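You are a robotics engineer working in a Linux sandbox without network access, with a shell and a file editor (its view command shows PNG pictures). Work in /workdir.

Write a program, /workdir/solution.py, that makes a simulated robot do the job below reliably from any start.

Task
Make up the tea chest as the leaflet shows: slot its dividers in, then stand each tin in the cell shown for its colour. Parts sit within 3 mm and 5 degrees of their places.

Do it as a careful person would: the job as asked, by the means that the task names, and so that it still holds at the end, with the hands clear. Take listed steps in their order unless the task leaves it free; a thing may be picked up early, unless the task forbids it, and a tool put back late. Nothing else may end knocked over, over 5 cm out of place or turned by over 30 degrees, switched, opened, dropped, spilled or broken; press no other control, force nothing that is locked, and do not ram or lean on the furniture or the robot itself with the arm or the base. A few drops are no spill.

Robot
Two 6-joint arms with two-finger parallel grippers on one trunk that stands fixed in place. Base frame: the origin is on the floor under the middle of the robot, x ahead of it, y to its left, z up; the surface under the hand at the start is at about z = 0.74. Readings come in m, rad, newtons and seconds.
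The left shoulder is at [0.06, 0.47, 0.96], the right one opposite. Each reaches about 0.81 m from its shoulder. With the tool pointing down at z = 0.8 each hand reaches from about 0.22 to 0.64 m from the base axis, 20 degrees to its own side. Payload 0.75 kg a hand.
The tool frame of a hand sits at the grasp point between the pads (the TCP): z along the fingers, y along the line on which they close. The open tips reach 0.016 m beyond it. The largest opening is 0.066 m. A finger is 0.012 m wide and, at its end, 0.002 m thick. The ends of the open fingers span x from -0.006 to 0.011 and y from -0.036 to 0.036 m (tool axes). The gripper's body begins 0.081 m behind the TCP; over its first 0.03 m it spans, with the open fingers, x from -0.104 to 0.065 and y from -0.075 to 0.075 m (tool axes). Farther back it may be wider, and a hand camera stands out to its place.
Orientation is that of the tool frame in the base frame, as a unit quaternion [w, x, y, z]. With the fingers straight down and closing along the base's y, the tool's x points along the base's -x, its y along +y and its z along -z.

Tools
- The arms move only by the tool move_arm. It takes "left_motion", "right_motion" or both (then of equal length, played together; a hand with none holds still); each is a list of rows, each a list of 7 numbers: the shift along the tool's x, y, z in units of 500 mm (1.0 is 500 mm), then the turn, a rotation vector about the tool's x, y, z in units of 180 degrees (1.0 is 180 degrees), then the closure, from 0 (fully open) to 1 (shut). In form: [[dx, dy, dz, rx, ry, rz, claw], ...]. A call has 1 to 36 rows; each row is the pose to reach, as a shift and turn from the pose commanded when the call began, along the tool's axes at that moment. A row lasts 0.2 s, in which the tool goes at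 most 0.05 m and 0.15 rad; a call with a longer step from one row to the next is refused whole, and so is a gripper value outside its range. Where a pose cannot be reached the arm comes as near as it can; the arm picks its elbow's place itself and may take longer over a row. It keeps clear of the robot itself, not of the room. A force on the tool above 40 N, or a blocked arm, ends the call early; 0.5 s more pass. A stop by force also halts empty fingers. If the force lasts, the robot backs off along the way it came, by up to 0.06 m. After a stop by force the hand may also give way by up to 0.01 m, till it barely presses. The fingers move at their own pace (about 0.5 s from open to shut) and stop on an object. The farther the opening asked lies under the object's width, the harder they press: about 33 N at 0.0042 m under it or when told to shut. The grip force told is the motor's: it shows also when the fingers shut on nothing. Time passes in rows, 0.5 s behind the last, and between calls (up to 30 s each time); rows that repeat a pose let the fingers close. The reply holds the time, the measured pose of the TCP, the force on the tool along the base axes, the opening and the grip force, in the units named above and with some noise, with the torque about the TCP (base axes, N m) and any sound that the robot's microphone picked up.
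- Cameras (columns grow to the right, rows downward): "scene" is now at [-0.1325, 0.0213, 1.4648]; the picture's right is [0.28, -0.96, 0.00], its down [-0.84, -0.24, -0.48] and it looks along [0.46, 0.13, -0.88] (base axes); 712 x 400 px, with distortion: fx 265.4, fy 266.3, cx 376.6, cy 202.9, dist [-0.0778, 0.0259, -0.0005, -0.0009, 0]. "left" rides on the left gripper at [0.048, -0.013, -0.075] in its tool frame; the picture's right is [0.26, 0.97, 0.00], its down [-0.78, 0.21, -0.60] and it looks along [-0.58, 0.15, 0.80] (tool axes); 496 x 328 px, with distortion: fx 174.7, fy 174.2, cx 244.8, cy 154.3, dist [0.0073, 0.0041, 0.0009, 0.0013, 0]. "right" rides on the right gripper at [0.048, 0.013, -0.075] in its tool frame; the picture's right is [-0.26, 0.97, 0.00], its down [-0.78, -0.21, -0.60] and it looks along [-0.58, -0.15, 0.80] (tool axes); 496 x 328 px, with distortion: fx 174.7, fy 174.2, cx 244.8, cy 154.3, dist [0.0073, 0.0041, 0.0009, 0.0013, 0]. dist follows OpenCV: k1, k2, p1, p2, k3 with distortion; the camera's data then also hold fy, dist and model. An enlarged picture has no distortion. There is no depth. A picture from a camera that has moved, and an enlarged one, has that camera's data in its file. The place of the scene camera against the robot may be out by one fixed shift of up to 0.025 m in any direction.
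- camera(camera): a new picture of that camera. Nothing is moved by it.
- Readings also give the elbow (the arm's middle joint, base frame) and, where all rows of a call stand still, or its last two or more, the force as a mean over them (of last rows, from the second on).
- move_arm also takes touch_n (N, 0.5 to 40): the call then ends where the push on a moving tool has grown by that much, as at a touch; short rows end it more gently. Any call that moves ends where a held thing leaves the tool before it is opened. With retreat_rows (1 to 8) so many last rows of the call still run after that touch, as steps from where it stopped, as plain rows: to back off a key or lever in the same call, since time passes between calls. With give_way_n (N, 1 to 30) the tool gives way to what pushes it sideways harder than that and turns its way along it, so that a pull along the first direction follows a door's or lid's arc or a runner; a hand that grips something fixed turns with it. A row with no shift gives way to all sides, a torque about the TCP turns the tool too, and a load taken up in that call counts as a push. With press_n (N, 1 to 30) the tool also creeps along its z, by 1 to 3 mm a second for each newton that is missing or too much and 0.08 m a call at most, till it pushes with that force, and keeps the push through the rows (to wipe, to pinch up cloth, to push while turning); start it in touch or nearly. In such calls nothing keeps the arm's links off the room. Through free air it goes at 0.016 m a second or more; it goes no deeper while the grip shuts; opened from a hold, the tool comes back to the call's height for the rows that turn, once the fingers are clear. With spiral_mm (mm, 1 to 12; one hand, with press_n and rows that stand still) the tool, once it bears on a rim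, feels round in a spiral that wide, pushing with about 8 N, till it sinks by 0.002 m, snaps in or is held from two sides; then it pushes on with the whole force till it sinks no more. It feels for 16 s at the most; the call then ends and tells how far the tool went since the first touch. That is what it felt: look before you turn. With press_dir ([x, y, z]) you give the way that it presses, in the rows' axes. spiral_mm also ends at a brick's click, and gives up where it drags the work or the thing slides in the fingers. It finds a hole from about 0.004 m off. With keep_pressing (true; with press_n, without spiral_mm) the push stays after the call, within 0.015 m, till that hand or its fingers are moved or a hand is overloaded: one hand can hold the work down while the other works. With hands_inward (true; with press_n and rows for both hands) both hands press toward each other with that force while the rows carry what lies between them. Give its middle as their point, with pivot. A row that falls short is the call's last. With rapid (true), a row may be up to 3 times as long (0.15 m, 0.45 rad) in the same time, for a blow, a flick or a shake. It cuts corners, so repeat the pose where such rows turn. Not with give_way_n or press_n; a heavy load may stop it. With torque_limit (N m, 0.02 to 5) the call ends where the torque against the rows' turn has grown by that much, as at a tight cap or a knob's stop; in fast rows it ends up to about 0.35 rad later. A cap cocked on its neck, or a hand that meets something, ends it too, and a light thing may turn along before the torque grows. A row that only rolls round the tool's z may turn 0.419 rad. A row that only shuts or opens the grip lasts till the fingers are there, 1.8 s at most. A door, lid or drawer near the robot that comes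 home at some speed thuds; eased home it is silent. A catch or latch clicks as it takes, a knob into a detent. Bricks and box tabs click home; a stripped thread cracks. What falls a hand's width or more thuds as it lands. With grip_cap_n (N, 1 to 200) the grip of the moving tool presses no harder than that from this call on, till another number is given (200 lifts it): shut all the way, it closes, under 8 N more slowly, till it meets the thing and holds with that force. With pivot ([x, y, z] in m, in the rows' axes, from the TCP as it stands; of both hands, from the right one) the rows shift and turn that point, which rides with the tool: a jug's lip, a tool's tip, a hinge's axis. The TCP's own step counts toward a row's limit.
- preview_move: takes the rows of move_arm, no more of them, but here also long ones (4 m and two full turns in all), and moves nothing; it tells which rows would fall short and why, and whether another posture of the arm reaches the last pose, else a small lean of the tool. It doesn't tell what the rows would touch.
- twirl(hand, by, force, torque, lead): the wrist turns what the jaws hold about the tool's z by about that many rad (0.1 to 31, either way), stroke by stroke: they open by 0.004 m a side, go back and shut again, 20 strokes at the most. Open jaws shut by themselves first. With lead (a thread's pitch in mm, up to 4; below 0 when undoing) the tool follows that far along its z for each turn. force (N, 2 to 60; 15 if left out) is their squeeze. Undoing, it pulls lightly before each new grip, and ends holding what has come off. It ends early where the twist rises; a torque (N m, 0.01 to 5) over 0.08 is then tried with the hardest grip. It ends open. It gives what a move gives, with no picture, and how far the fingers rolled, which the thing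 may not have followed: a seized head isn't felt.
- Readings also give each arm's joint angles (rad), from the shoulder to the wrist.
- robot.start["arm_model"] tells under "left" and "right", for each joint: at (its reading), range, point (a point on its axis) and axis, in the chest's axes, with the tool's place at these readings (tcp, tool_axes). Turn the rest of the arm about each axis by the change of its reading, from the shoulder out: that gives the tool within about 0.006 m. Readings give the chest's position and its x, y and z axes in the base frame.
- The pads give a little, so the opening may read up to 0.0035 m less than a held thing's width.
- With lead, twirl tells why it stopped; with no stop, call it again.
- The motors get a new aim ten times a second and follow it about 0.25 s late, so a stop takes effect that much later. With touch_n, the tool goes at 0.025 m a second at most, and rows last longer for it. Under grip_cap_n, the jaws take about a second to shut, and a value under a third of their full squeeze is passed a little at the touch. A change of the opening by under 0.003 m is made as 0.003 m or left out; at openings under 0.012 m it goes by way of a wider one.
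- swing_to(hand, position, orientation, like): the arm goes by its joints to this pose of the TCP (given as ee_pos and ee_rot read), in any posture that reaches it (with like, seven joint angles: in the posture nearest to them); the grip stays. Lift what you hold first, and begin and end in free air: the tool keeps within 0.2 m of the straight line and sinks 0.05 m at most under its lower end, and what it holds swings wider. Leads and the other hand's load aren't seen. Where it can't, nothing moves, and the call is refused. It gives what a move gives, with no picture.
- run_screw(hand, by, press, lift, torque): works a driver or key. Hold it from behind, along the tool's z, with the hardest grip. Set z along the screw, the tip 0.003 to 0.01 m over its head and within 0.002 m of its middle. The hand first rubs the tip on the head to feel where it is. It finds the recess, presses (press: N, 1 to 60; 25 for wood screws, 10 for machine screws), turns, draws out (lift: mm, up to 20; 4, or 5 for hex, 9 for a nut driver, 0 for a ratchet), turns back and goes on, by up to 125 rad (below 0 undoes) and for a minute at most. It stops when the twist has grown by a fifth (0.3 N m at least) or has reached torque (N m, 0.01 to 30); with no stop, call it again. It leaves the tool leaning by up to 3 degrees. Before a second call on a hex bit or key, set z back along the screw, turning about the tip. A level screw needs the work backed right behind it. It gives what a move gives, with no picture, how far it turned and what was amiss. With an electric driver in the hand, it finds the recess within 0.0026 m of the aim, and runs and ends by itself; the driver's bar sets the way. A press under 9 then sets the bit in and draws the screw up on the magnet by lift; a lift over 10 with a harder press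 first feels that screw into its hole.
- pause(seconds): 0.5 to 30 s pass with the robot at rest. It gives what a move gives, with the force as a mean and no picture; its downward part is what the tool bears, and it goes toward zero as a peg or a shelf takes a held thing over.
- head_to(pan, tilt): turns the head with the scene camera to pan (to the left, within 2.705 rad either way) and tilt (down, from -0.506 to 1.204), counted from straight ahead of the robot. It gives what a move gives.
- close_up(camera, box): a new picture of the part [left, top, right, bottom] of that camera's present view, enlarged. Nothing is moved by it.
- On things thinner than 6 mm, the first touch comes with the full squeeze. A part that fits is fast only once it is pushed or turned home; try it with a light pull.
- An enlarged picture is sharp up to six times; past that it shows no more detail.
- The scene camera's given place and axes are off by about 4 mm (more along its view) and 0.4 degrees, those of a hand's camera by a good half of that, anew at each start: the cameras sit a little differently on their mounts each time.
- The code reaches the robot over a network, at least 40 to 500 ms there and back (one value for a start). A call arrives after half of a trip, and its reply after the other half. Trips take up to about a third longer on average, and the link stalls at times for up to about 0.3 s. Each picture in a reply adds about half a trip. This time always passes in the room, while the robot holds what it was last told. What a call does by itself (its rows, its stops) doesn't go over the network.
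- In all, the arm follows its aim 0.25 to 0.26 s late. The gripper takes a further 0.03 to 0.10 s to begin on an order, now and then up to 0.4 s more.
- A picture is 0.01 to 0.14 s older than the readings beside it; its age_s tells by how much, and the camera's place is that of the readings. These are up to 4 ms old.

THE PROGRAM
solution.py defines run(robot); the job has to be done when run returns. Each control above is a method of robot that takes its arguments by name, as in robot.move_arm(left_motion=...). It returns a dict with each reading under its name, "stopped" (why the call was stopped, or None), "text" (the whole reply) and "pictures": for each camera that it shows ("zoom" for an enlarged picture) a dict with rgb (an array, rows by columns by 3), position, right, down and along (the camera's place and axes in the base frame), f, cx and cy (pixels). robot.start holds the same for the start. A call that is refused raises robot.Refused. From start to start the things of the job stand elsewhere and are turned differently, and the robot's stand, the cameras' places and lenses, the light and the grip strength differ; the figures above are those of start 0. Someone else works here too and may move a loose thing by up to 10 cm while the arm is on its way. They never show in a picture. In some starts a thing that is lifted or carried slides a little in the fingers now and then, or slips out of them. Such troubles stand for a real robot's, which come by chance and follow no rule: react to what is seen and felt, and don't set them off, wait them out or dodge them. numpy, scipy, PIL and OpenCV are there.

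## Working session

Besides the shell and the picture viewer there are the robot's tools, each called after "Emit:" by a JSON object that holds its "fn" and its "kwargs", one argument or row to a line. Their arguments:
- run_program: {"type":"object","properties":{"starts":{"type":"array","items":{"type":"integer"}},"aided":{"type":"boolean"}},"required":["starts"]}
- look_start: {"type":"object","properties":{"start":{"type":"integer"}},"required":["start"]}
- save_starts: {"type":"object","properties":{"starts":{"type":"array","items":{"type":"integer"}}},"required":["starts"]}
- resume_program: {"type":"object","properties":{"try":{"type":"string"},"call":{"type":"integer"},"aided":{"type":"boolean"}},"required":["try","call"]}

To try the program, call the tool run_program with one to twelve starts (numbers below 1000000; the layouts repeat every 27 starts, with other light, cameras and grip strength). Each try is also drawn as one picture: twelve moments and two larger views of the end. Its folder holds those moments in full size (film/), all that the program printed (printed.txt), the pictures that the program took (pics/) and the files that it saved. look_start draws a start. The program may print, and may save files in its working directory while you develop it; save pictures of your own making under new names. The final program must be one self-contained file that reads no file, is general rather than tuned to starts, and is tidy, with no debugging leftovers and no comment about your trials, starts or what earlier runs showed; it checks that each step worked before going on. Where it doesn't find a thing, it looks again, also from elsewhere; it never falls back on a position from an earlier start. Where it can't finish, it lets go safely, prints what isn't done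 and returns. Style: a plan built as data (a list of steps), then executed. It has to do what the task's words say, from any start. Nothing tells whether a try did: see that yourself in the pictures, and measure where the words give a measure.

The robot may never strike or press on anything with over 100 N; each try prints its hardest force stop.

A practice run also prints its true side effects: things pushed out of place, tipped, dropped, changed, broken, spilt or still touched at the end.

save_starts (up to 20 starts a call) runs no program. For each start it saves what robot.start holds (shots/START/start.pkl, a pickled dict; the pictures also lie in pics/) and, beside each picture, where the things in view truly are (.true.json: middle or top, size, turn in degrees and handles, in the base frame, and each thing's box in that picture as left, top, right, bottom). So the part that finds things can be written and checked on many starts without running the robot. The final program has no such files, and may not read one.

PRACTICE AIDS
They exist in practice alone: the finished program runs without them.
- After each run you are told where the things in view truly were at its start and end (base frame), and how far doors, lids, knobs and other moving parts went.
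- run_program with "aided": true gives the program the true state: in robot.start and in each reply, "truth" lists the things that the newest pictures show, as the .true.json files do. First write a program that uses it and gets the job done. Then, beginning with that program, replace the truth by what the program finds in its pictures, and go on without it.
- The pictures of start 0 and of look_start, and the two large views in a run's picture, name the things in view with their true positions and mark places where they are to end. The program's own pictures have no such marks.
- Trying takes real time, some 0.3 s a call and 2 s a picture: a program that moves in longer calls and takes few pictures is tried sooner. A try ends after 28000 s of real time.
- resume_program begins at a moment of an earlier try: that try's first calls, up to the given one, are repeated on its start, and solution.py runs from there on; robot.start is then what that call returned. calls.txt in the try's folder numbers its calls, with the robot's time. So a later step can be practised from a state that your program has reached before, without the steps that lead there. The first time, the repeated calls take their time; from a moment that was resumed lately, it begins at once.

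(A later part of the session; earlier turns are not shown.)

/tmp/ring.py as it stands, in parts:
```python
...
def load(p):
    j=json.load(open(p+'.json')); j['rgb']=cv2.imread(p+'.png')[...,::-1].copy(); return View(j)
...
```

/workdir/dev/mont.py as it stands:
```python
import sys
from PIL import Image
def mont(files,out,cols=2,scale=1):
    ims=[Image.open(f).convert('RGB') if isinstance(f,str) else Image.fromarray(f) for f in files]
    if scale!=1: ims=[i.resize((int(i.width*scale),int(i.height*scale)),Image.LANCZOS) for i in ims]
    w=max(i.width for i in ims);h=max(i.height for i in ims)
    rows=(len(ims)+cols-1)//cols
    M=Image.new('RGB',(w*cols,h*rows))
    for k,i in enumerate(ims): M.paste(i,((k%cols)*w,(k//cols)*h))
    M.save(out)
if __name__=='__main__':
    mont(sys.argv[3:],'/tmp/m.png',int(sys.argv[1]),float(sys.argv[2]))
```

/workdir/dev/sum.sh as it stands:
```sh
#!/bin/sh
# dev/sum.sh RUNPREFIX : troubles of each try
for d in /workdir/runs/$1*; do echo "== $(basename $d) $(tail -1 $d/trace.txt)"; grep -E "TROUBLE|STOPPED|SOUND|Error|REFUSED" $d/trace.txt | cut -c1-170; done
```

Emit:
{"fn": "run_program", "kwargs": {
  "starts": [0,2,5,6,8,9,10,12],
  "aided": true
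}}

```text
start 0: the program ran to its end; ended at 420 s after 207 calls; force stops 0; side effects: chest cross is still touched; picture: runs/025_start0/film.png
truly, at the start (base frame, m): bamboo tea chest middle [0.495, -0.028, 0.763], turned -151.0 degrees; long divider middle [0.41, 0.225, 0.766], turned -80.0 degrees; short divider middle [0.304, 0.207, 0.766], turned -80.0 degrees; short divider middle [0.339, 0.213, 0.766], turned -80.0 degrees; short divider middle [0.375, 0.219, 0.766], turned -80.0 degrees; green tea tin middle [0.436, -0.351, 0.773], turned -174.0 degrees; yellow tea tin middle [0.519, -0.306, 0.773], turned -1.0 degrees; red tea tin middle [0.312, -0.043, 0.773], turned 151.0 degrees; cream tea tin middle [0.603, -0.284, 0.773], turned -53.0 degrees; blue tea tin middle [0.278, -0.222, 0.773], turned -49.0 degrees; black tea tin middle [0.371, -0.192, 0.773], turned 81.0 degrees; orange tea tin middle [0.379, -0.269, 0.773], turned -56.0 degrees; purple tea tin middle [0.276, -0.309, 0.773], turned -129.0 degrees; divider stand middle [0.357, 0.216, 0.749], turned -80.0 degrees
truly, at the end (base frame, m): bamboo tea chest middle [0.458, 0.011, 0.763], turned -175.0 degrees; long divider middle [0.458, 0.01, 0.767], turned 5.0 degrees; short divider middle [0.302, 0.207, 0.766], turned -81.0 degrees; short divider middle [0.338, 0.209, 0.869], turned -81.0 degrees; short divider middle [0.51, 0.015, 0.767], turned -85.0 degrees; green tea tin middle [0.436, -0.351, 0.773], turned -174.0 degrees; yellow tea tin middle [0.519, -0.306, 0.773], turned -1.0 degrees; red tea tin middle [0.312, -0.043, 0.773], turned 151.0 degrees; cream tea tin middle [0.603, -0.284, 0.773], turned -53.0 degrees; blue tea tin middle [0.278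, -0.222, 0.773], turned -49.0 degrees; black tea tin middle [0.427, -0.194, 0.773], turned 79.0 degrees; orange tea tin middle [0.379, -0.269, 0.773], turned -56.0 degrees; purple tea tin middle [0.276, -0.309, 0.773], turned -129.0 degrees; divider stand middle [0.355, 0.215, 0.749], turned -81.0 degrees
Could not slot in the second short divider: the second short divider's place is out of reach.
Not done: slot in the second short divider; slot in the third short divider; stand the green tin in its cell; stand the blue tin in its cell; stand the yellow tin in its cell; stand the black tin in its cell; stand the orange tin in its cell; stand the red tin in its cell; stand the purple tin in its cell; stand the cream tin in its cell; look the chest over.

start 2: the program ran to its end; ended at 815 s after 449 calls; force stops 0; side effects: none; picture: runs/025_start2/film.png
truly, at the start (base frame, m): bamboo tea chest middle [0.457, 0.156, 0.763], turned -89.0 degrees; long divider middle [0.555, 0.416, 0.766], turned -95.0 degrees; short divider middle [0.447, 0.425, 0.766], turned -95.0 degrees; short divider middle [0.483, 0.422, 0.766], turned -95.0 degrees; short divider middle [0.519, 0.419, 0.766], turned -95.0 degrees; green tea tin middle [0.614, 0.093, 0.773], turned 137.0 degrees; yellow tea tin middle [0.468, -0.102, 0.773], turned -39.0 degrees; red tea tin middle [0.304, -0.343, 0.773], turned 166.0 degrees; cream tea tin middle [0.524, -0.012, 0.773], turned -176.0 degrees; blue tea tin middle [0.6, 0.21, 0.773], turned 63.0 degrees; black tea tin middle [0.336, -0.073, 0.773], turned -80.0 degrees; orange tea tin middle [0.573, -0.169, 0.773], turned -25.0 degrees; purple tea tin middle [0.38, -0.158, 0.773], turned 89.0 degrees;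 divider stand middle [0.501, 0.421, 0.749], turned -95.0 degrees
truly, at the end (base frame, m): bamboo tea chest middle [0.456, 0.158, 0.763], turned -89.0 degrees; long divider middle [0.456, 0.158, 0.767], turned 91.0 degrees; short divider middle [0.457, 0.104, 0.767], turned 1.0 degrees; short divider middle [0.456, 0.157, 0.767], turned 1.0 degrees; short divider middle [0.455, 0.21, 0.767], turned 1.0 degrees; green tea tin middle [0.481, 0.236, 0.78], turned 124.0 degrees; yellow tea tin middle [0.48, 0.184, 0.78], turned 37.0 degrees; red tea tin middle [0.484, 0.132, 0.78], turned -132.0 degrees; cream tea tin middle [0.482, 0.077, 0.78], turned -174.0 degrees; blue tea tin middle [0.427, 0.235, 0.78], turned 65.0 degrees; black tea tin middle [0.429, 0.183, 0.78], turned -63.0 degrees; orange tea tin middle [0.432, 0.129, 0.78], turned 37.0 degrees; purple tea tin middle [0.43, 0.077, 0.78], turned 105.0 degrees; black roller middle [0.31, -0.76, 0.752], turned -90.0 degrees; rusty roller middle [0.41, -0.77, 0.752], turned -90.0 degrees; divider stand middle [0.501, 0.421, 0.749], turned -95.0 degrees

start 5: the program ran to its end; ended at 831 s after 436 calls; force stops 0; side effects: none; picture: runs/025_start5/film.png
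truly, at the start (base frame, m): bamboo tea chest middle [0.409, 0.089, 0.763], turned 11.0 degrees; long divider middle [0.349, 0.32, 0.766], turned -85.0 degrees; short divider middle [0.241, 0.311, 0.766], turned -85.0 degrees; short divider middle [0.277, 0.314, 0.766], turned -85.0 degrees; short divider middle [0.313, 0.317, 0.766], turned -85.0 degrees; green tea tin middle [0.215, 0.048, 0.773], turned 3.0 degrees; yellow tea tin middle [0.496, -0.151, 0.773], turned 73.0 degrees; red tea tin middle [0.25, -0.177, 0.773], turned 21.0 degrees; cream tea tin middle [0.349, -0.079, 0.773], turned 60.0 degrees; blue tea tin middle [0.349, -0.268, 0.773], turned 37.0 degrees; black tea tin middle [0.483, -0.077, 0.773], turned 71.0 degrees; orange tea tin middle [0.327, -0.45, 0.773], turned -59.0 degrees; purple tea tin middle [0.473, -0.325, 0.773], turned 8.0 degrees; divider stand middle [0.295, 0.315, 0.749], turned -85.0 degrees; leaflet middle [0.679, -0.028, 0.873], turned -97.0 degrees
truly, at the end (base frame, m): bamboo tea chest middle [0.411, 0.09, 0.763], turned 11.0 degrees; long divider middle [0.411, 0.091, 0.767], turned 11.0 degrees; short divider middle [0.463, 0.1, 0.767], turned -80.0 degrees; short divider middle [0.41, 0.091, 0.767], turned -79.0 degrees; short divider middle [0.358, 0.081, 0.767], turned -79.0 degrees; green tea tin middle [0.326, 0.102, 0.78], turned -135.0 degrees; yellow tea tin middle [0.378, 0.113, 0.78], turned 42.0 degrees; red tea tin middle [0.433, 0.122, 0.78], turned 77.0 degrees; cream tea tin middle [0.482, 0.132, 0.78], turned 70.0 degrees; blue tea tin middle [0.338, 0.049, 0.78], turned 63.0 degrees; black tea tin middle [0.388, 0.057, 0.78], turned 67.0 degrees; orange tea tin middle [0.442, 0.071, 0.78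], turned -47.0 degrees; purple tea tin middle [0.492, 0.081, 0.78], turned 109.0 degrees; divider stand middle [0.295, 0.315, 0.749], turned -85.0 degrees

start 6: the program ran to its end; ended at 567 s after 295 calls; force stops 0; side effects: chest orange is still touched; chest orange does not stay where it was left; picture: runs/025_start6/film.png
truly, at the start (base frame, m): bamboo tea chest middle [0.484, 0.04, 0.763], turned 69.0 degrees; long divider middle [0.384, 0.304, 0.766], turned -67.0 degrees; short divider middle [0.284, 0.262, 0.766], turned -67.0 degrees; short divider middle [0.317, 0.276, 0.766], turned -67.0 degrees; short divider middle [0.35, 0.29, 0.766], turned -67.0 degrees; green tea tin middle [0.316, 0.105, 0.773], turned -107.0 degrees; yellow tea tin middle [0.344, -0.147, 0.773], turned -171.0 degrees; red tea tin middle [0.426, -0.219, 0.773], turned 174.0 degrees; cream tea tin middle [0.434, -0.298, 0.773], turned -157.0 degrees; blue tea tin middle [0.574, -0.214, 0.773], turned -101.0 degrees; black tea tin middle [0.329, -0.04, 0.773], turned -154.0 degrees; orange tea tin middle [0.46, -0.472, 0.773], turned 72.0 degrees; purple tea tin middle [0.54, -0.3, 0.773], turned -163.0 degrees; divider stand middle [0.334, 0.283, 0.749], turned -67.0 degrees
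truly, at the end (base frame, m): bamboo tea chest middle [0.485, 0.043, 0.763], turned 70.0 degrees; long divider middle [0.484, 0.043, 0.767], turned -110.0 degrees; short divider middle [0.503, 0.092, 0.767], turned -20.0 degrees; short divider middle [0.484, 0.043, 0.767], turned -20.0 degrees; short divider middle [0.466, -0.007, 0.767], turned -20.0 degrees; green tea tin middle [0.316, 0.105, 0.773], turned -107.0 degrees; yellow tea tin middle [0.344, -0.147, 0.773], turned -171.0 degrees; red tea tin middle [0.426, -0.219, 0.773], turned 174.0 degrees; cream tea tin middle [0.434, -0.298, 0.773], turned -157.0 degrees; blue tea tin middle [0.574, -0.214, 0.773], turned -101.0 degrees; black tea tin middle [0.499, 0.012, 0.78], turned -146.0 degrees; orange tea tin middle [0.255, -0.056, 0.845], turned 138.0 degrees; purple tea tin middle [0.54, -0.3, 0.773], turned -163.0 degrees; divider stand middle [0.334, 0.283, 0.749], turned -68.0 degrees
Could not stand the orange tin in its cell: the chest is not where it was expected.
Not done: stand the orange tin in its cell; stand the blue tin in its cell; stand the purple tin in its cell; stand the yellow tin in its cell; stand the green tin in its cell; stand the red tin in its cell; stand the cream tin in its cell; look the chest over.

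start 8: the program ran to its end; ended at 813 s after 421 calls; force stops 0; side effects: chest blue is still touched; picture: runs/025_start8/film.png
truly, at the start (base frame, m): bamboo tea chest middle [0.335, 0.028, 0.763], turned 50.0 degrees; long divider middle [0.48, 0.28, 0.766], turned -101.0 degrees; short divider middle [0.374, 0.3, 0.766], turned -101.0 degrees; short divider middle [0.409, 0.293, 0.766], turned -101.0 degrees; short divider middle [0.444, 0.287, 0.766], turned -101.0 degrees; green tea tin middle [0.536, -0.109, 0.773], turned 111.0 degrees; yellow tea tin middle [0.225, -0.329, 0.773], turned -145.0 degrees; red tea tin middle [0.563, -0.274, 0.773], turned 175.0 degrees; cream tea tin middle [0.355, -0.282, 0.773], turned -61.0 degrees; blue tea tin middle [0.55, 0.092, 0.773], turned 116.0 degrees; black tea tin middle [0.523, -0.436, 0.773], turned -145.0 degrees; orange tea tin middle [0.309, -0.166, 0.773], turned 127.0 degrees; purple tea tin middle [0.453, -0.356, 0.773], turned -15.0 degrees; divider stand middle [0.427, 0.29, 0.749], turned -101.0 degrees; leaflet middle [0.736, 0.015, 0.873], turned -89.0 degrees
truly, at the end (base frame, m): bamboo tea chest middle [0.332, 0.03, 0.763], turned 49.0 degrees; long divider middle [0.331, 0.03, 0.767], turned -131.0 degrees; short divider middle [0.366, 0.071, 0.767], turned -41.0 degrees; short divider middle [0.331, 0.03, 0.767], turned -41.0 degrees; short divider middle [0.296, -0.01, 0.767], turned -41.0 degrees; green tea tin middle [0.259, -0.012, 0.78], turned 130.0 degrees; yellow tea tin middle [0.293, 0.027, 0.78], turned -36.0 degrees; red tea tin middle [0.33, 0.069, 0.78], turned -106.0 degrees; cream tea tin middle [0.362, 0.109, 0.78], turned -177.0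 degrees; blue tea tin middle [0.552, 0.092, 0.86], turned 116.0 degrees; black tea tin middle [0.335, -0.007, 0.78], turned -81.0 degrees; orange tea tin middle [0.369, 0.031, 0.78], turned 146.0 degrees; purple tea tin middle [0.401, 0.073, 0.78], turned 34.0 degrees; leaflet middle [0.736, 0.015, 0.873], turned -89.0 degrees; divider stand middle [0.423, 0.291, 0.749], turned -101.0 degrees; black roller middle [0.26, -0.86, 0.752], turned -90.0 degrees
Could not stand the blue tin in its cell: the blue tin's place is out of reach.
Not done: stand the blue tin in its cell; look the chest over.

start 9: the program ran to its end; ended at 1138 s after 597 calls; force stops 0; side effects: none; picture: runs/025_start9/film.png
truly, at the start (base frame, m): bamboo tea chest middle [0.311, 0.138, 0.763], turned -68.0 degrees; long divider middle [0.327, 0.405, 0.766], turned -66.0 degrees; short divider middle [0.229, 0.36, 0.766], turned -66.0 degrees; short divider middle [0.262, 0.375, 0.766], turned -66.0 degrees; short divider middle [0.294, 0.39, 0.766], turned -66.0 degrees; green tea tin middle [0.461, -0.334, 0.773], turned -53.0 degrees; yellow tea tin middle [0.519, -0.179, 0.773], turned 177.0 degrees; red tea tin middle [0.414, -0.06, 0.773], turned 70.0 degrees; cream tea tin middle [0.269, -0.067, 0.773], turned 18.0 degrees; blue tea tin middle [0.588, -0.088, 0.773], turned -136.0 degrees; black tea tin middle [0.222, -0.23, 0.773], turned -98.0 degrees; orange tea tin middle [0.278, -0.162, 0.773], turned 5.0 degrees; purple tea tin middle [0.388, -0.163, 0.773], turned 144.0 degrees; divider stand middle [0.278, 0.383, 0.749], turned -66.0 degrees; leaflet middle [0.696, 0.198, 0.873], turned -107.0 degrees
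truly, at the end (base frame, m): bamboo tea chest middle [0.31, 0.138, 0.763], turned -68.0 degrees; long divider middle [0.31, 0.138, 0.767], turned -68.0 degrees; short divider middle [0.33, 0.089, 0.767], turned 22.0 degrees; short divider middle [0.311, 0.138, 0.767], turned 22.0 degrees; short divider middle [0.29, 0.188, 0.767], turned 22.0 degrees; green tea tin middle [0.303, 0.222, 0.78], turned -76.0 degrees; yellow tea tin middle [0.322, 0.174, 0.78], turned 168.0 degrees; red tea tin middle [0.347, 0.122, 0.78], turned 57.0 degrees; cream tea tin middle [0.364, 0.075, 0.78], turned 38.0 degrees; blue tea tin middle [0.256, 0.202, 0.78], turned -55.0 degrees; black tea tin middle [0.276, 0.152, 0.78], turned 178.0 degrees; orange tea tin middle [0.294, 0.102, 0.78], turned 11.0 degrees; purple tea tin middle [0.317, 0.055, 0.78], turned 165.0 degrees; divider stand middle [0.277, 0.382, 0.749], turned -66.0 degrees; black roller middle [0.26, -0.76, 0.752], turned -90.0 degrees; rusty roller middle [0.36, -0.77, 0.752], turned -90.0 degrees

start 10: the program ran to its end; ended at 838 s after 473 calls; force stops 0; side effects: none; picture: runs/025_start10/film.png
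truly, at the start (base frame, m): bamboo tea chest middle [0.391, 0.101, 0.763], turned -101.0 degrees; long divider middle [0.458, 0.363, 0.766], turned -111.0 degrees; short divider middle [0.357, 0.401, 0.766], turned -111.0 degrees; short divider middle [0.39, 0.389, 0.766], turned -111.0 degrees; short divider middle [0.424, 0.376, 0.766], turned -111.0 degrees; green tea tin middle [0.603, -0.099, 0.773], turned 171.0 degrees; yellow tea tin middle [0.263, -0.183, 0.773], turned -76.0 degrees; red tea tin middle [0.426, -0.137, 0.773], turned -38.0 degrees; cream tea tin middle [0.246, 0.039, 0.773], turned 152.0 degrees; blue tea tin middle [0.523, 0.032, 0.773], turned 45.0 degrees; black tea tin middle [0.472, -0.269, 0.773], turned -15.0 degrees; orange tea tin middle [0.346, -0.153, 0.773], turned 32.0 degrees; purple tea tin middle [0.336, -0.311, 0.773], turned 57.0 degrees; divider stand middle [0.407, 0.382, 0.749], turned -111.0 degrees
truly, at the end (base frame, m): bamboo tea chest middle [0.388, 0.102, 0.763], turned -100.0 degrees; long divider middle [0.388, 0.102, 0.767], turned 80.0 degrees; short divider middle [0.38, 0.049, 0.767], turned 170.0 degrees; short divider middle [0.389, 0.102, 0.767], turned 170.0 degrees; short divider middle [0.398, 0.153, 0.767], turned 170.0 degrees; green tea tin middle [0.427, 0.176, 0.78], turned -169.0 degrees; yellow tea tin middle [0.419, 0.123, 0.78], turned -161.0 degrees; red tea tin middle [0.41, 0.072, 0.78], turned -4.0 degrees; cream tea tin middle [0.4, 0.021, 0.78], turned 113.0 degrees; blue tea tin middle [0.375, 0.186, 0.78], turned 50.0 degrees; black tea tin middle [0.366, 0.131, 0.78], turned -69.0 degrees; orange tea tin middle [0.36, 0.081, 0.78], turned 52.0 degrees; purple tea tin middle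 [0.348, 0.029, 0.78], turned 49.0 degrees; black roller middle [0.26, -0.76, 0.752], turned -90.0 degrees; divider stand middle [0.407, 0.382, 0.749], turned -111.0 degrees; rusty roller middle [0.36, -0.77, 0.752], turned -90.0 degrees

start 12: the program ran to its end; ended at 626 s after 276 calls; force stops 0; side effects: chest black is still touched; picture: runs/025_start12/film.png
truly, at the start (base frame, m): bamboo tea chest middle [0.469, 0.108, 0.763], turned 63.0 degrees; long divider middle [0.518, 0.365, 0.766], turned -92.0 degrees; short divider middle [0.41, 0.368, 0.766], turned -92.0 degrees; short divider middle [0.446, 0.367, 0.766], turned -92.0 degrees; short divider middle [0.482, 0.366, 0.766], turned -92.0 degrees; green tea tin middle [0.362, -0.114, 0.773], turned 86.0 degrees; yellow tea tin middle [0.451, -0.103, 0.773], turned 1.0 degrees; red tea tin middle [0.316, 0.028, 0.773], turned 177.0 degrees; cream tea tin middle [0.232, -0.079, 0.773], turned 132.0 degrees; blue tea tin middle [0.305, -0.212, 0.773], turned 127.0 degrees; black tea tin middle [0.247, 0.195, 0.773], turned -87.0 degrees; orange tea tin middle [0.526, -0.133, 0.773], turned 0.0 degrees; purple tea tin middle [0.406, -0.264, 0.773], turned 94.0 degrees; divider stand middle [0.464, 0.366, 0.749], turned -92.0 degrees
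truly, at the end (base frame, m): bamboo tea chest middle [0.465, 0.11, 0.763], turned 64.0 degrees; long divider middle [0.464, 0.111, 0.767], turned -116.0 degrees; short divider middle [0.488, 0.158, 0.767], turned -26.0 degrees; short divider middle [0.465, 0.11, 0.767], turned -26.0 degrees; short divider middle [0.441, 0.062, 0.767], turned -26.0 degrees; green tea tin middle [0.362, -0.114, 0.773], turned 86.0 degrees; yellow tea tin middle [0.451, -0.103, 0.773], turned 1.0 degrees; red tea tin middle [0.316, 0.028, 0.773], turned 177.0 degrees; cream tea tin middle [0.232, -0.079, 0.773], turned 132.0 degrees; blue tea tin middle [0.452, 0.027, 0.78], turned 131.0 degrees; black tea tin middle [0.475, 0.074, 0.841], turned -107.0 degrees; orange tea tin middle [0.526, -0.133, 0.773], turned 0.0 degrees; purple tea tin middle [0.406, -0.264, 0.773], turned 94.0 degrees; leaflet middle [0.729, 0.121, 0.873], turned -94.0 degrees; divider stand middle [0.46, 0.367, 0.749], turned -91.0 degrees; black roller middle [0.26, -0.76, 0.752], turned -90.0 degrees
Could not stand the black tin in its cell: the black tin is not where it was expected.
Not done: stand the black tin in its cell; stand the orange tin in its cell; stand the purple tin in its cell; stand the green tin in its cell; stand the yellow tin in its cell; stand the red tin in its cell; stand the cream tin in its cell; look the chest over.
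```

```bash
cd /workdir; dev/sum.sh 025 | awk '{k=$0; sub(/^\[[0-9]+ [0-9]+s\]/,"",k); if(k!=p) print; p=k}'
```

```text
== 025_start0 [207 420s] END real 402
[189 383s] TROUBLE the left arm was stopped: None
[195 404s] TROUBLE the second short divider's place is out of reach
== 025_start10 [473 838s] END real 674
== 025_start12 [276 624s] END real 548
[237 537s] TROUBLE the black tin is not in the fingers
[252 576s] TROUBLE the black tin is not where it was expected
== 025_start2 [449 815s] END real 664
[89 185s] TROUBLE the first short divider is not where it was expected
== 025_start5 [436 831s] END real 650
[368 691s] STOPPED move_arm stopped in row 9 (left hand): the held thing left the tool; the commanded pose is now the measured one
[368 691s] TROUBLE the left arm was stopped: stopped in row 9 (left hand): the held thing left the tool; the commanded pose is now the measured one
== 025_start6 [295 566s] END real 516
[280 547s] TROUBLE the orange tin is not where it was expected
[283 553s] TROUBLE the chest is not where it was expected
== 025_start8 [421 812s] END real 651
[406 796s] TROUBLE the blue tin's place is out of reach
== 025_start9 [597 1138s] END real 877
[375 761s] TROUBLE the yellow tin is not seated
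[436 856s] TROUBLE the red tin does not go in
```

```bash
cd /workdir && cat > dev/ctx.sh <<'E'
#!/bin/sh
# ctx.sh RUN PATTERN BEFORE AFTER [k-th match]
f=/workdir/runs/$1/trace.txt; n=$(grep -n -E "$2" $f | sed -n "${5:-1}p" | cut -d: -f1); s=$((n-$3)); [ $s -lt 1 ] && s=1
sed -n "$s,$((n+$4))p" $f | grep -v "   truth [a-z]" | sed 's/ sd \[.*//; s/  */ /g' | cut -c1-${W:-170}
E
chmod +x dev/ctx.sh; dev/ctx.sh 025_start0 TROUBLE 14 30; echo; dev/ctx.sh 025_start6 TROUBLE 22 14
```

```text
[183 368s] fit98 short v3 sc 0.66 n 158 d [ 5.36 -0.84 4.47] [-0.7 -9.43 0. ]
[183 368s] hold: pad in part [-20.1 -0.02 30.4 ] lat 0.02 roll,yaw [0.67 0.15] lean -1.38
[183 368s] truth [0.47, -0.004, 0.797] -86.0 10 mine [471.18 -4. 796.42]
[183 368s] ENDS near gap 3.2 lat 1.1 depth 19.4 | far gap -0.6 lat 1.2 depth 1.2
[184 374s] l n9 cont err [ 0.6 0.67 -1.67] [-0.15 -0.01 0.4 ] dq [ -1.9 -4.5 14.8 1.3 -12.4 4.4] z 85.0 op 2.8
[185 377s] l n12 cont err [-0.54 -0.7 0.33] [ 0.1 -0.11 -0.06] dq [ 2.3 1. -3.3 -2.8 2.1 1.6] z 80.0 op 2.8
[185 377s] OBSERVE left 
[186 377s] fit99 chest v1 sc 0.76 n 688 d [ 0.29 -1.11 0.31] [-0.01 0.02 0.32]
[188 377s] fit100 chest v1 sc 0.86 n 297 d [ 0.93 0.66 -0.25] [-0.17 0.05 0.21]
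[188 377s] fit101 chest v1 sc 0.80 n 499 d [-0.53 -0.51 0.04] [-0.18 -0.05 -0.02]
[188 377s] fit102 short v3 sc 0.67 n 155 d [ 0.98 -0.24 0.27] [ 0.1 -0.83 0.13]
[188 377s] hold: pad in part [-20.04 -0.01 30.37] lat 0.01 roll,yaw [-0.09 0.2 ] lean -0.54
[188 377s] truth [0.468, -0.004, 0.799] -86.0 5 mine [469.36 -3.03 799.11]
[188 377s] ENDS near gap 0.9 lat 0.2 depth 12.5 | far gap 0.5 lat -0.6 depth 3.1
[189 383s] TROUBLE the left arm was stopped: None
[189 383s] RECOVER
[190 388s] l n15 cont err [-0.6 -1.64 19.25] [-1.44 -1.47 0.39] dq [ 3.5 -62.2 58.4 -2.6 -32. 9.9] z 171.1 op 2.8
[191 389s] r n1 cont err [0.42 0.67 2. ] [ 0.22 -0.01 -0.2 ] dq [ 0.1 -1.6 -4.3 2.2 3.3 1.2] z 189.2 op 65.8
[191 389s] SURVEY
[192 394s] l n21 free err [-0.57 -5.15 15.16] [-1.29 -1.26 -0.52] dq [ 9.3 -38.6 -5.8 3.3 14.2 2.8] z 145.6 op 2.8
[194 404s] r n40 free err [ 0.48 -0.52 -0.47] [-0.06 -0.09 -0.03] dq [-1. 0.8 1. -0.4 -3.6 -0.5] z 339.5 op 65.8
[195 404s] fit103 chest v1 sc 0.86 n 177 d [-1.38 -0.71 1.03] [-0.04 0.06 -0.53]
[195 404s] mine chest [457.29 9.85 740. ] -174.5 {'leaflet': [690, 33, 740], 'stand': [356, 216, 740], 'third short divider': [302, 207, 746], 'black tin': [429, -195, 74
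[195 404s] PUT_IN second short divider
[195 404s] TROUBLE the second short divider's place is out of reach
[195 404s] RECOVER
[196 407s] l n2 cont err [ 0.87 -0.74 14.98] [-1.46 -1.51 0.13] dq [ -3.4 -42.7 1.7 8.2 6.6 -4.1] z 167.7 op 2.8
[196 407s] SURVEY
[197 408s] l n2 free err [-0.09 -1.34 13.14] [-0.86 -1.53 -0.71] dq [ 2.9 -39.3 1.8 -3.9 9. -4.5] z 143.6 op 2.8
[198 408s] fit104 chest v1 sc 0.86 n 177 d [-1.39 -0.72 1.01] [-0.04 0.06 -0.53]

[262 506s] SET_DOWN right 
[263 510s] r n14 free err [-4.51 -0.13 -2.86] [-0.14 0.07 0.23] dq [ 8.8 -0.8 11.7 0.2 -8.2 4.7] z 145.6 op 44.3
[264 512s] r n6 free err [-0.93 -1.94 -1.39] [-0.43 0.03 0.29] dq [ 1.2 0.5 4.7 -3.4 1.7 -1.8] z 72.4 op 44.3
[265 514s] r n6 cont err [ 0.37 -0.03 -0.1 ] [ 0.04 0.29 -0.85] dq [-2.9 1.3 -2. 6.1 2.2 8.3] z 60.6 op 44.3
[265 514s] LET_GO right
[267 518s] r n6 cont err [-0.34 0.34 -0.22] [ 0.19 0.02 -0.15] dq [ 0.2 -0.7 2.1 2.1 -4.2 1.7] z 82.9 op 54.2
[268 519s] r n3 free err [ 0.9 0.24 -0.16] [-0.1 -0.14 0.25] dq [-0.3 2.3 -3.4 -3.4 1.6 -2.9] z 112.7 op 54.2
[268 519s] TAKE orange tin left cost 3.1 lean 20 grip [-0. 0. 52.]
[269 526s] r n24 free err [-2.4 1.13 2.76] [-0.05 0.04 0.55] dq [ 1.7 -7.7 -4. -1.2 11.9 -8.1] z 342.8 op 54.2
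[270 532s] l n25 free err [-0.05 3.14 -1.27] [ 0.03 -0.02 0.19] dq [ -1.8 -8. 18.9 0.4 -10.8 -0.4] z 124.9 op 65.4
[271 532s] fit138 orange v1 sc 0.42 n 135 d [ 0.54 0.55 -2.3 ] [ 0.08 -0.01 -0. ]
[272 534s] l n5 free err [-1.75 -0.04 -2.55] [ 0.09 0.25 -0.38] dq [ 1.2 4.6 0.6 7.3 -0.7 -9.7] z 79.6 op 65.4
[273 535s] l n3 free err [-1.36 0.03 -0.15] [ 0.26 -0.04 -0.17] dq [ 3. 0.5 -1.5 -4.4 4.6 3.2] z 68.0 op 65.4
[274 537s] l n3 free err [ 0.11 -0.2 -0.66] [-0.06 -0.38 -0.28] dq [ 1.5 0.4 2.1 -5.2 -5.9 -1.9] z 61.5 op 65.4
[276 542s] l n6 cont err [ 0.66 -0.74 0.69] [-0.06 0.29 0.38] dq [-1.7 1.9 -6. 3.8 4.7 4.1] z 81.7 op 44.3
[277 544s] l n6 free err [ 0.91 -0.76 -0.12] [ 0.04 -0.02 0.42] dq [ 0.1 3.4 -5.7 -3.8 1.6 9.5] z 149.9 op 44.3
[277 544s] LOWER left 
[278 547s] l n9 free err [ 3.15 2.77 -1.98] [0.22 0.23 0.4 ] dq [ -6.6 8.8 -10.8 -1.3 7.5 1.9] z 148.0 op 44.3
[278 547s] OBSERVE left 
[279 547s] fit139 chest v1 sc 0.64 n 463 d [-0.82 -0.01 0.72] [-0.15 0.03 0.07]
[280 547s] fit140 chest v1 sc 0.83 n 770 d [-0.66 -0.77 -1.99] [-0.14 -0.23 0.44]
[280 547s] fit141 orange v2 sc 0.21 n 198 d [-5.23 -0.23 -0.28] [-0.08 6.85 -0.03]
[280 547s] TROUBLE the orange tin is not where it was expected
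[280 547s] RECOVER
[281 550s] l n1 cont err [ 1.7 -1.17 4.83] [-0.13 -0.34 0.11] dq [ 0.6 1.1 -17.2 -3.7 9.5 5. ] z 157.5 op 44.3
[281 550s] SURVEY
[282 553s] l n9 free err [-4.11 0.73 1.86] [-0.37 0.11 -0.27] dq [ 4.8 -12.4 16.8 6.2 -9.3 -3.6] z 151.9 op 44.3
[283 553s] fit142 chest v1 sc 0.24 n 137 d [-3.32 -2.19 3.94] [ 0.04 -0.01 2.67]
[283 553s] TROUBLE the chest is not where it was expected
[283 553s] RECOVER
[284 555s] l n1 cont err [0.63 0.42 2.11] [ 0.25 -0.24 0.05] dq [ 0.7 -1.9 -5.2 -8.4 8.7 6.1] z 156.0 op 44.3
[284 555s] SURVEY
[285 556s] l n1 free err [ 0.09 0.44 -0.82] [ 0.12 0.1 -0.35] dq [-1.6 1.8 -0.9 3.6 3. -8.8] z 149.2 op 44.3
[286 556s] fit143 chest v1 sc 0.24 n 136 d [-3.15 -2.25 3.97] [0.03 0. 2.8 ]
[286 556s] TROUBLE the chest is not where it was expected
[286 556s] RECOVER
[287 558s] l n1 cont err [ 0.11 -0.49 -0.5 ] [ 0.08 0.08 -0.01] dq [-0.1 3.4 -4.5 0.6 3. 0. ] z 152.2 op 44.3
```

```bash
cd /workdir && python - <<'E'
import pickle,numpy as np
np.set_printoptions(precision=3,suppress=True,linewidth=200)
log,moves=pickle.load(open('runs/025_start0/log2.pkl','rb'))
for k in (184,188,189):
    n,a,r=log[k]; print(k+1,n,len(a.get('left_motion',[])));print(np.array(a['left_motion'])[[0,len(a['left_motion'])//2,-1]]); print(np.array(r['left_joint angles'])); print([l for l in r['text'].split('\n') if not l.startswith(('right','left_','chest','head','truth'))][:6] if k==188 else '')
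for m in moves:
    if m[0]=='left' and m[6] and 'second' in m[6]: print(m[3],m[4])
E
```

```text
185 move_arm 14
[[-0.004  0.002 -0.026 -0.004 -0.005  0.002  1.   ]
 [ 0.01  -0.006  0.011  0.003  0.004  0.004  1.   ]
 [ 0.01  -0.007  0.022  0.003  0.004  0.004  1.   ]]
[ 0.829  1.094  0.     0.56   0.037  1.4   -0.761]

189 move_arm 13
[[-0.006  0.007 -0.013 -0.005 -0.003 -0.003  1.   ]
 [-0.008  0.007 -0.015 -0.001  0.011 -0.005  1.   ]
 [ 0.02  -0.021 -0.011  0.003  0.025 -0.008  1.   ]]
[ 0.845  1.108  0.     0.569 -0.009  1.464 -0.719]
['time_s: 383.2', "left joints allow a turn about the tool's z of: [2.269, -3.665]"]
190 move_arm 17
[[-0.014  0.013 -0.058 -0.012 -0.014 -0.     1.   ]
 [-0.01   0.01  -0.148 -0.012 -0.014 -0.001  1.   ]
 [ 0.002  0.    -0.187 -0.005 -0.006 -0.004  1.   ]]
[ 0.848  1.014  0.     0.412 -0.012  1.679 -0.71 ]

[ 0.581  0.218  2.237  0.563  0.478 -1.405] [ 0.576  0.241  2.249  0.558  0.482 -1.403]
[ 0.58   0.057  2.186  0.404  0.662 -1.217] [ 0.576  0.08   2.198  0.402  0.668 -1.223]
[ 0.77   0.791  0.981  0.249  1.082 -0.885] [ 0.76   0.794  1.017  0.258  1.069 -0.9  ]
[ 0.746  0.748  1.114  0.326  0.938 -0.976] [ 0.751  0.789  1.117  0.318  0.943 -0.971]
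[ 0.745  0.797  1.124  0.337  0.913 -0.99 ] [ 0.751  0.806  1.131  0.333  0.913 -0.988]
[ 0.759  0.808  1.124  0.339  0.902 -0.994] [ 0.751  0.819  1.131  0.33   0.905 -0.99 ]
[ 0.741  0.779  1.151  0.352  0.871 -1.011] [ 0.75   0.818  1.15   0.341  0.877 -1.002]
[ 0.739  0.778  1.154  0.35   0.866 -0.988] [ 0.749  0.816  1.157  0.347  0.87  -0.997]
[ 0.779  0.851  1.025  0.245  0.98  -0.902] [ 0.77   0.856  1.042  0.25   0.982 -0.909]
[ 0.78   0.871  1.024  0.245  0.967 -0.916] [ 0.77   0.873  1.039  0.241  0.972 -0.918]
[ 0.762  0.883  1.04   0.258  0.947 -0.921] [ 0.765  0.874  1.045  0.26   0.966 -0.923]
[ 0.818  0.972  0.777  0.102  1.207 -0.786] [ 0.806  0.977  0.792  0.109  1.21  -0.797]
[ 0.815  0.988  0.777  0.099  1.193 -0.801] [ 0.808  0.989  0.791  0.103  1.199 -0.796]
[ 0.815  0.999  0.778  0.1    1.184 -0.805] [ 0.808  0.991  0.789  0.101  1.195 -0.804]
[ 0.835  1.097  0.497  0.038  1.433 -0.75 ] [ 0.828  1.101  0.531  0.04   1.421 -0.754]
[ 0.835  1.085  0.559  0.037  1.398 -0.764] [ 0.83   1.095  0.56   0.037  1.4   -0.761]
[ 0.844  1.065  0.342 -0.009  1.708 -0.71 ] [ 0.848  1.011  0.418 -0.011  1.676 -0.708]
[ 0.572  0.055  2.198  0.409  0.663 -1.225] [ 0.585  0.041  2.196  0.41   0.677 -1.221]
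[ 0.572  0.002  2.168  0.397  0.7   -1.197] [ 0.582 -0.017  2.188  0.406  0.707 -1.209]
[ 0.566  0.077  2.198  0.398  0.662 -1.226] [ 0.579  0.041  2.203  0.403  0.672 -1.228]
[ 0.566 -0.003  2.173  0.382  0.701 -1.2  ] [ 0.578 -0.024  2.195  0.391  0.704 -1.208]
[ 0.569  0.077  2.198  0.409  0.66  -1.226] [ 0.577  0.04   2.202  0.418  0.673 -1.231]
[ 0.569 -0.001  2.174  0.402  0.699 -1.207] [ 0.577 -0.02   2.193  0.41   0.707 -1.213]
[ 0.568  0.077  2.198  0.404  0.662 -1.226] [ 0.577  0.039  2.203  0.414  0.675 -1.23 ]
[ 0.568 -0.002  2.175  0.397  0.701 -1.203] [ 0.577 -0.024  2.196  0.403  0.703 -1.208]
[ 0.567  0.077  2.198  0.409  0.661 -1.226] [ 0.577  0.039  2.203  0.411  0.669 -1.226]
```

```bash
cd /workdir && python dev/mont.py 2 0.7 runs/025_start6/fit_141_0.jpg runs/025_start6/fit_141_1.jpg runs/025_start6/fit_138_0.jpg runs/025_start6/fit_142_0.jpg
```

```text
(no output)
```

View /tmp/m.png

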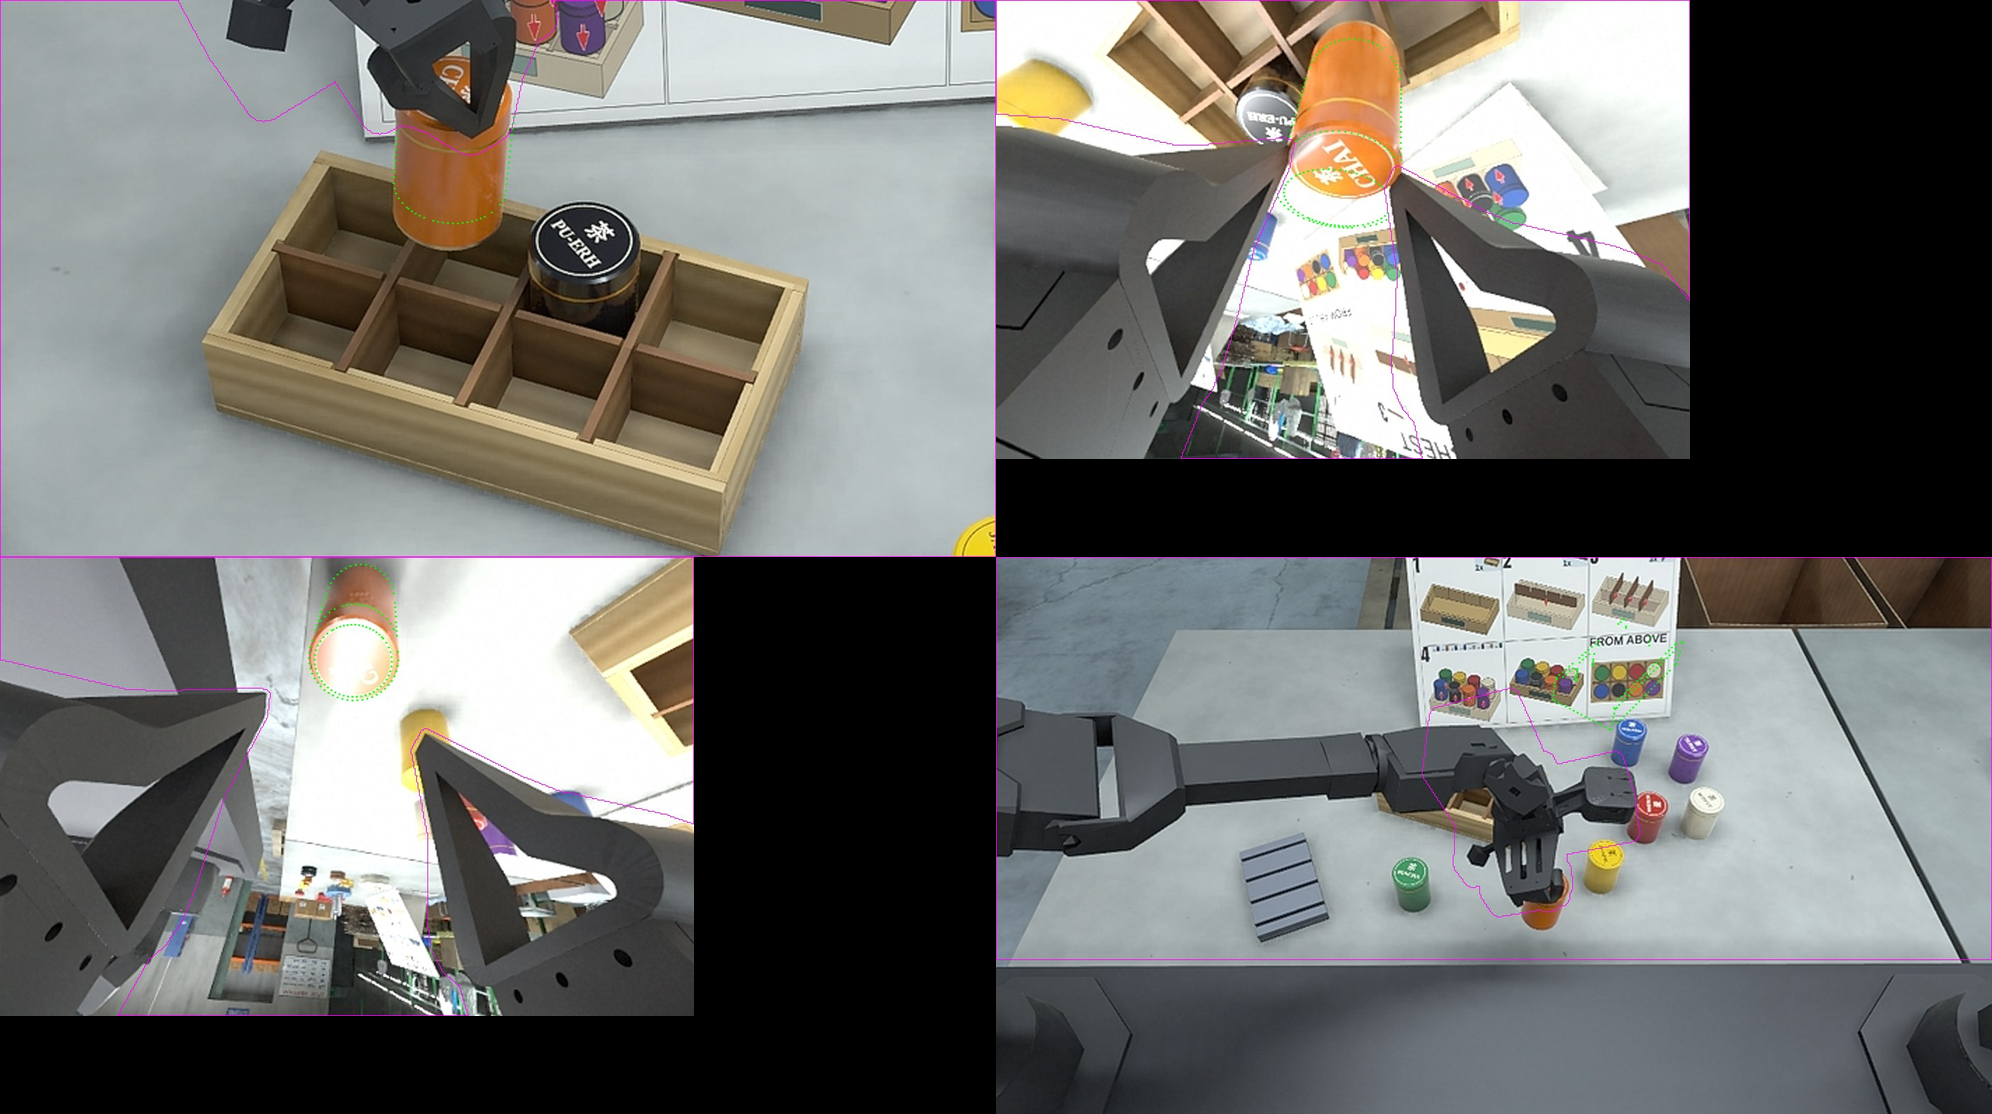

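```bash
cd /workdir && W=150 dev/ctx.sh 025_start12 TROUBLE 12 34; echo; W=150 dev/ctx.sh 025_start5 TROUBLE 8 6;  echo; W=150 dev/ctx.sh 025_start8 TROUBLE 10 0
```

```text
[228 512s] r n3 free err [-0.11 0.51 -0.93] [ 0.27 -0.18 0.48] dq [ -0.5 -2.5 9.4 3.9 -12.6 -10. ] z 122.5 op 54.2
[228 512s] CONFIRM right blue tin 
[230 513s] fit119 chest v1 sc 0.80 n 346 d [-0.97 -0.08 0.44] [-0.33 0.16 -0.32]
[230 513s] fit120 blue v1 sc 0.81 n 105 d [-0.41 1.18 -1.63] [0.01 0.58 0. ]
[230 513s] PUT_IN black tin
[230 513s] TAKE black tin left cost 2.2 lean 10 grip [ 0. 0. 52.]
[231 521s] r n23 free err [-0.72 1.91 -0.62] [-0.07 -0.27 0.35] dq [ 6.6 -8. 7.6 0.6 -4.3 0.6] z 339.5 op 66.0
[232 529s] l n35 free err [-0.91 1.49 -1.44] [0.28 0.23 0.24] dq [-0.2 1.8 3.1 1.1 1.7 3.1] z 124.7 op 66.0
[233 529s] fit121 black v1 sc 0.74 n 120 d [-1.37 2.83 -2.25] [0.04 0.13 0. ]
[234 532s] l n5 free err [-0.67 0.3 -0.68] [-0.06 -0.05 0.15] dq [ 1.7 0.1 3.5 -2.7 -4.2 7.1] z 81.5 op 66.0
[235 534s] l n3 free err [-0.55 -0.22 0.28] [ 0.03 -0.01 0.12] dq [ 2.3 -0.8 -0.2 -1.2 1.9 5.1] z 68.5 op 66.0
[236 536s] l n3 free err [ 0.95 -0.17 -0.34] [0.01 0.01 0.09] dq [-2.3 2.6 -2.6 0.4 0.3 -1.1] z 61.8 op 66.0
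[237 537s] TROUBLE the black tin is not in the fingers
[237 537s] RECOVER
[239 544s] l n16 cont err [ 0.82 -0.21 -0.49] [-0.09 -0.17 -0.08] dq [-0.9 1.2 0.9 -2.7 -5.2 -0.2] z 152.2 op 12.0
[239 544s] SURVEY
[240 552s] l n34 free err [ 0.61 -2.2 0.09] [ 0.04 -0.16 -0.18] dq [10.6 -2.9 1.7 0.4 -1.8 7.5] z 340.2 op 12.0
[241 552s] fit122 chest v1 sc 0.85 n 237 d [ 0.24 -0.33 -0.03] [-0.02 -0.03 1.29]
[241 552s] mine chest [465.4 114.06 740. ] 64.3 {'leaflet': [642, 132, 740], 'stand': [460, 370, 740], 'black tin': [267, 267, 740], 'cream tin': [234
[241 552s] PUT_IN black tin
[241 552s] TAKE black tin left cost 2.1 lean 10 grip [ 0. 0. 52.]
[242 560s] l n24 free err [-1.45 -0.01 -0.14] [ 0.16 0.19 -0.01] dq [ 3.7 -0.6 0.7 -0.5 4.2 3.9] z 126.0 op 66.0
[243 560s] fit123 black v1 sc 0.71 n 120 d [-0.05 -0.23 -2.4 ] [0.02 0.07 0. ]
[244 563s] l n5 free err [ 1.01 0.87 -0.37] [ 0.2 0.09 -0.2 ] dq [-4.5 2.9 -2.7 -0.2 3.4 -7.8] z 81.7 op 66.0
[245 564s] l n3 free err [ 0.67 0.85 -0.49] [ 0.14 0.16 -0.11] dq [-4.6 2.7 -2. 3.1 3. -9.2] z 67.5 op 66.0
[246 566s] l n2 free err [-0.14 -0.17 0.51] [-0.13 -0.09 -0.02] dq [ 0.4 -2.7 1.7 1.5 -1.8 -1.3] z 62.5 op 66.0
[248 571s] l n6 cont err [-0.68 -1.9 0.8 ] [-0.41 -0. 0.41] dq [ 4.3 -2.4 0. 6.5 -2.6 6.4] z 83.1 op 44.2
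[249 573s] l n6 free err [ 0.48 -0.14 0.36] [-0.02 -0.07 0.03] dq [-0.4 -0.1 -1.2 -0.9 0.1 0.7] z 151.8 op 44.2
[249 573s] LOWER left 
[250 576s] l n11 free err [-0.67 1.91 -2.81] [0.57 0.16 0.29] dq [ 0.5 1.3 5.9 -6.9 0.9 7. ] z 148.6 op 44.2
[250 576s] OBSERVE left 

[361 678s] fit148 green v1 sc 0.65 n 108 d [-4.66 -2.46 -2.11] [-0.01 0.13 0. ]
[362 680s] l n5 free err [ 0.08 -0.41 -0.14] [ 0.1 -0.06 0.18] dq [ 0.8 2.1 -3.2 -1.9 2.3 5. ] z 81.7 op 65.8
[363 682s] l n3 free err [-0.41 -0.19 -0.43] [ 0.11 0.02 -0. ] dq [ 1.1 1.9 -1.8 -0.3 1.8 1.3] z 67.4 op 65.8
[364 683s] l n2 free err [-1.07 0.32 -2.22] [0.23 0.12 0.14] dq [ 1.7 5. -0.1 0.7 -0.3 3.7] z 59.7 op 65.8
[366 686s] l n6 cont err [-0.15 0.35 -1.61] [ 0.1 0.04 -0.06] dq [ 0. 3. 1.1 0. -2.2 -1.1] z 76.8 op 44.8
[367 688s] l n6 free err [-0.44 1.29 -1.26] [0.05 0.06 0.14] dq [-0.4 -1.7 7.4 0.8 -4.6 1.7] z 146.0 op 44.8
[367 688s] LOWER left 
[368 691s] STOPPED move_arm stopped in row 9 (left hand): the held thing left the tool; the commanded pose is now the measured one
[368 691s] TROUBLE the left arm was stopped: stopped in row 9 (left hand): the held thing left the tool; the commanded pose is now the measured one
[368 691s] RECOVER
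[369 692s] l n1 cont err [ 2.53 -4.18 10.88] [-1.37 -0.88 -0.05] dq [ 0.3 -16.1 -12.6 -0.4 0.3 -0.4] z 163.6 op 0.0
[369 692s] SURVEY
[370 698s] l n25 free err [ 0.01 4.25 -0.34] [-1.3 -0.68 0.16] dq [-43.5 4.6 -1.8 25.7 -3.9 -38.3] z 339.7 op 0.0
[372 699s] fit149 chest v1 sc 0.84 n 140 d [3.87 1.15 1.42] [-0.05 -0.1 -1.1 ]

[398 780s] fit166 cream v1 sc 0.49 n 117 d [-0.09 -0.9 -0.78] [ 0.31 0.25 -0. ]
[398 780s] PUT_IN blue tin
[398 780s] TAKE blue tin left cost 4.6 lean 29 grip [ 0. 0. 52.]
[399 784s] l n9 free err [ 0.7 -0.51 -1.23] [-0.03 -0.04 0.16] dq [ 0.5 4.2 -2.9 -2.1 -2.4 4.4] z 124.7 op 65.6
[400 784s] fit167 blue v1 sc 0.74 n 132 d [ 1.6 0.05 -0.94] [0.07 0.04 0. ]
[401 787s] l n5 free err [-0.23 2.11 1.88] [ 0.35 -0.13 0.06] dq [ -0.7 -7.3 6. -10.9 2.7 6.6] z 85.1 op 65.6
[402 789s] l n4 free err [-0.87 1.17 -1.83] [ 0.33 0.25 -0.19] dq [-0.7 1.6 1.2 -0.8 4.4 -3.6] z 67.4 op 65.6
[403 790s] l n2 free err [ 1.35 -0.04 0.88] [-0.18 -0.17 0.06] dq [-1.6 0.2 -2.2 2.5 -2.2 -2.4] z 64.1 op 65.6
[405 794s] l n6 cont err [ 0.28 -0.67 0.6 ] [-0.28 0.1 0.1 ] dq [-0.6 0.4 -2.2 6.9 0.3 -2.4] z 84.9 op 44.6
[406 796s] l n6 free err [1.62 0.09 1.01] [ 0.15 -0.14 0.43] dq [ 0.6 2.6 -8.4 -11. 4.5 13.7] z 153.0 op 44.6
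[406 796s] TROUBLE the blue tin's place is out of reach
```

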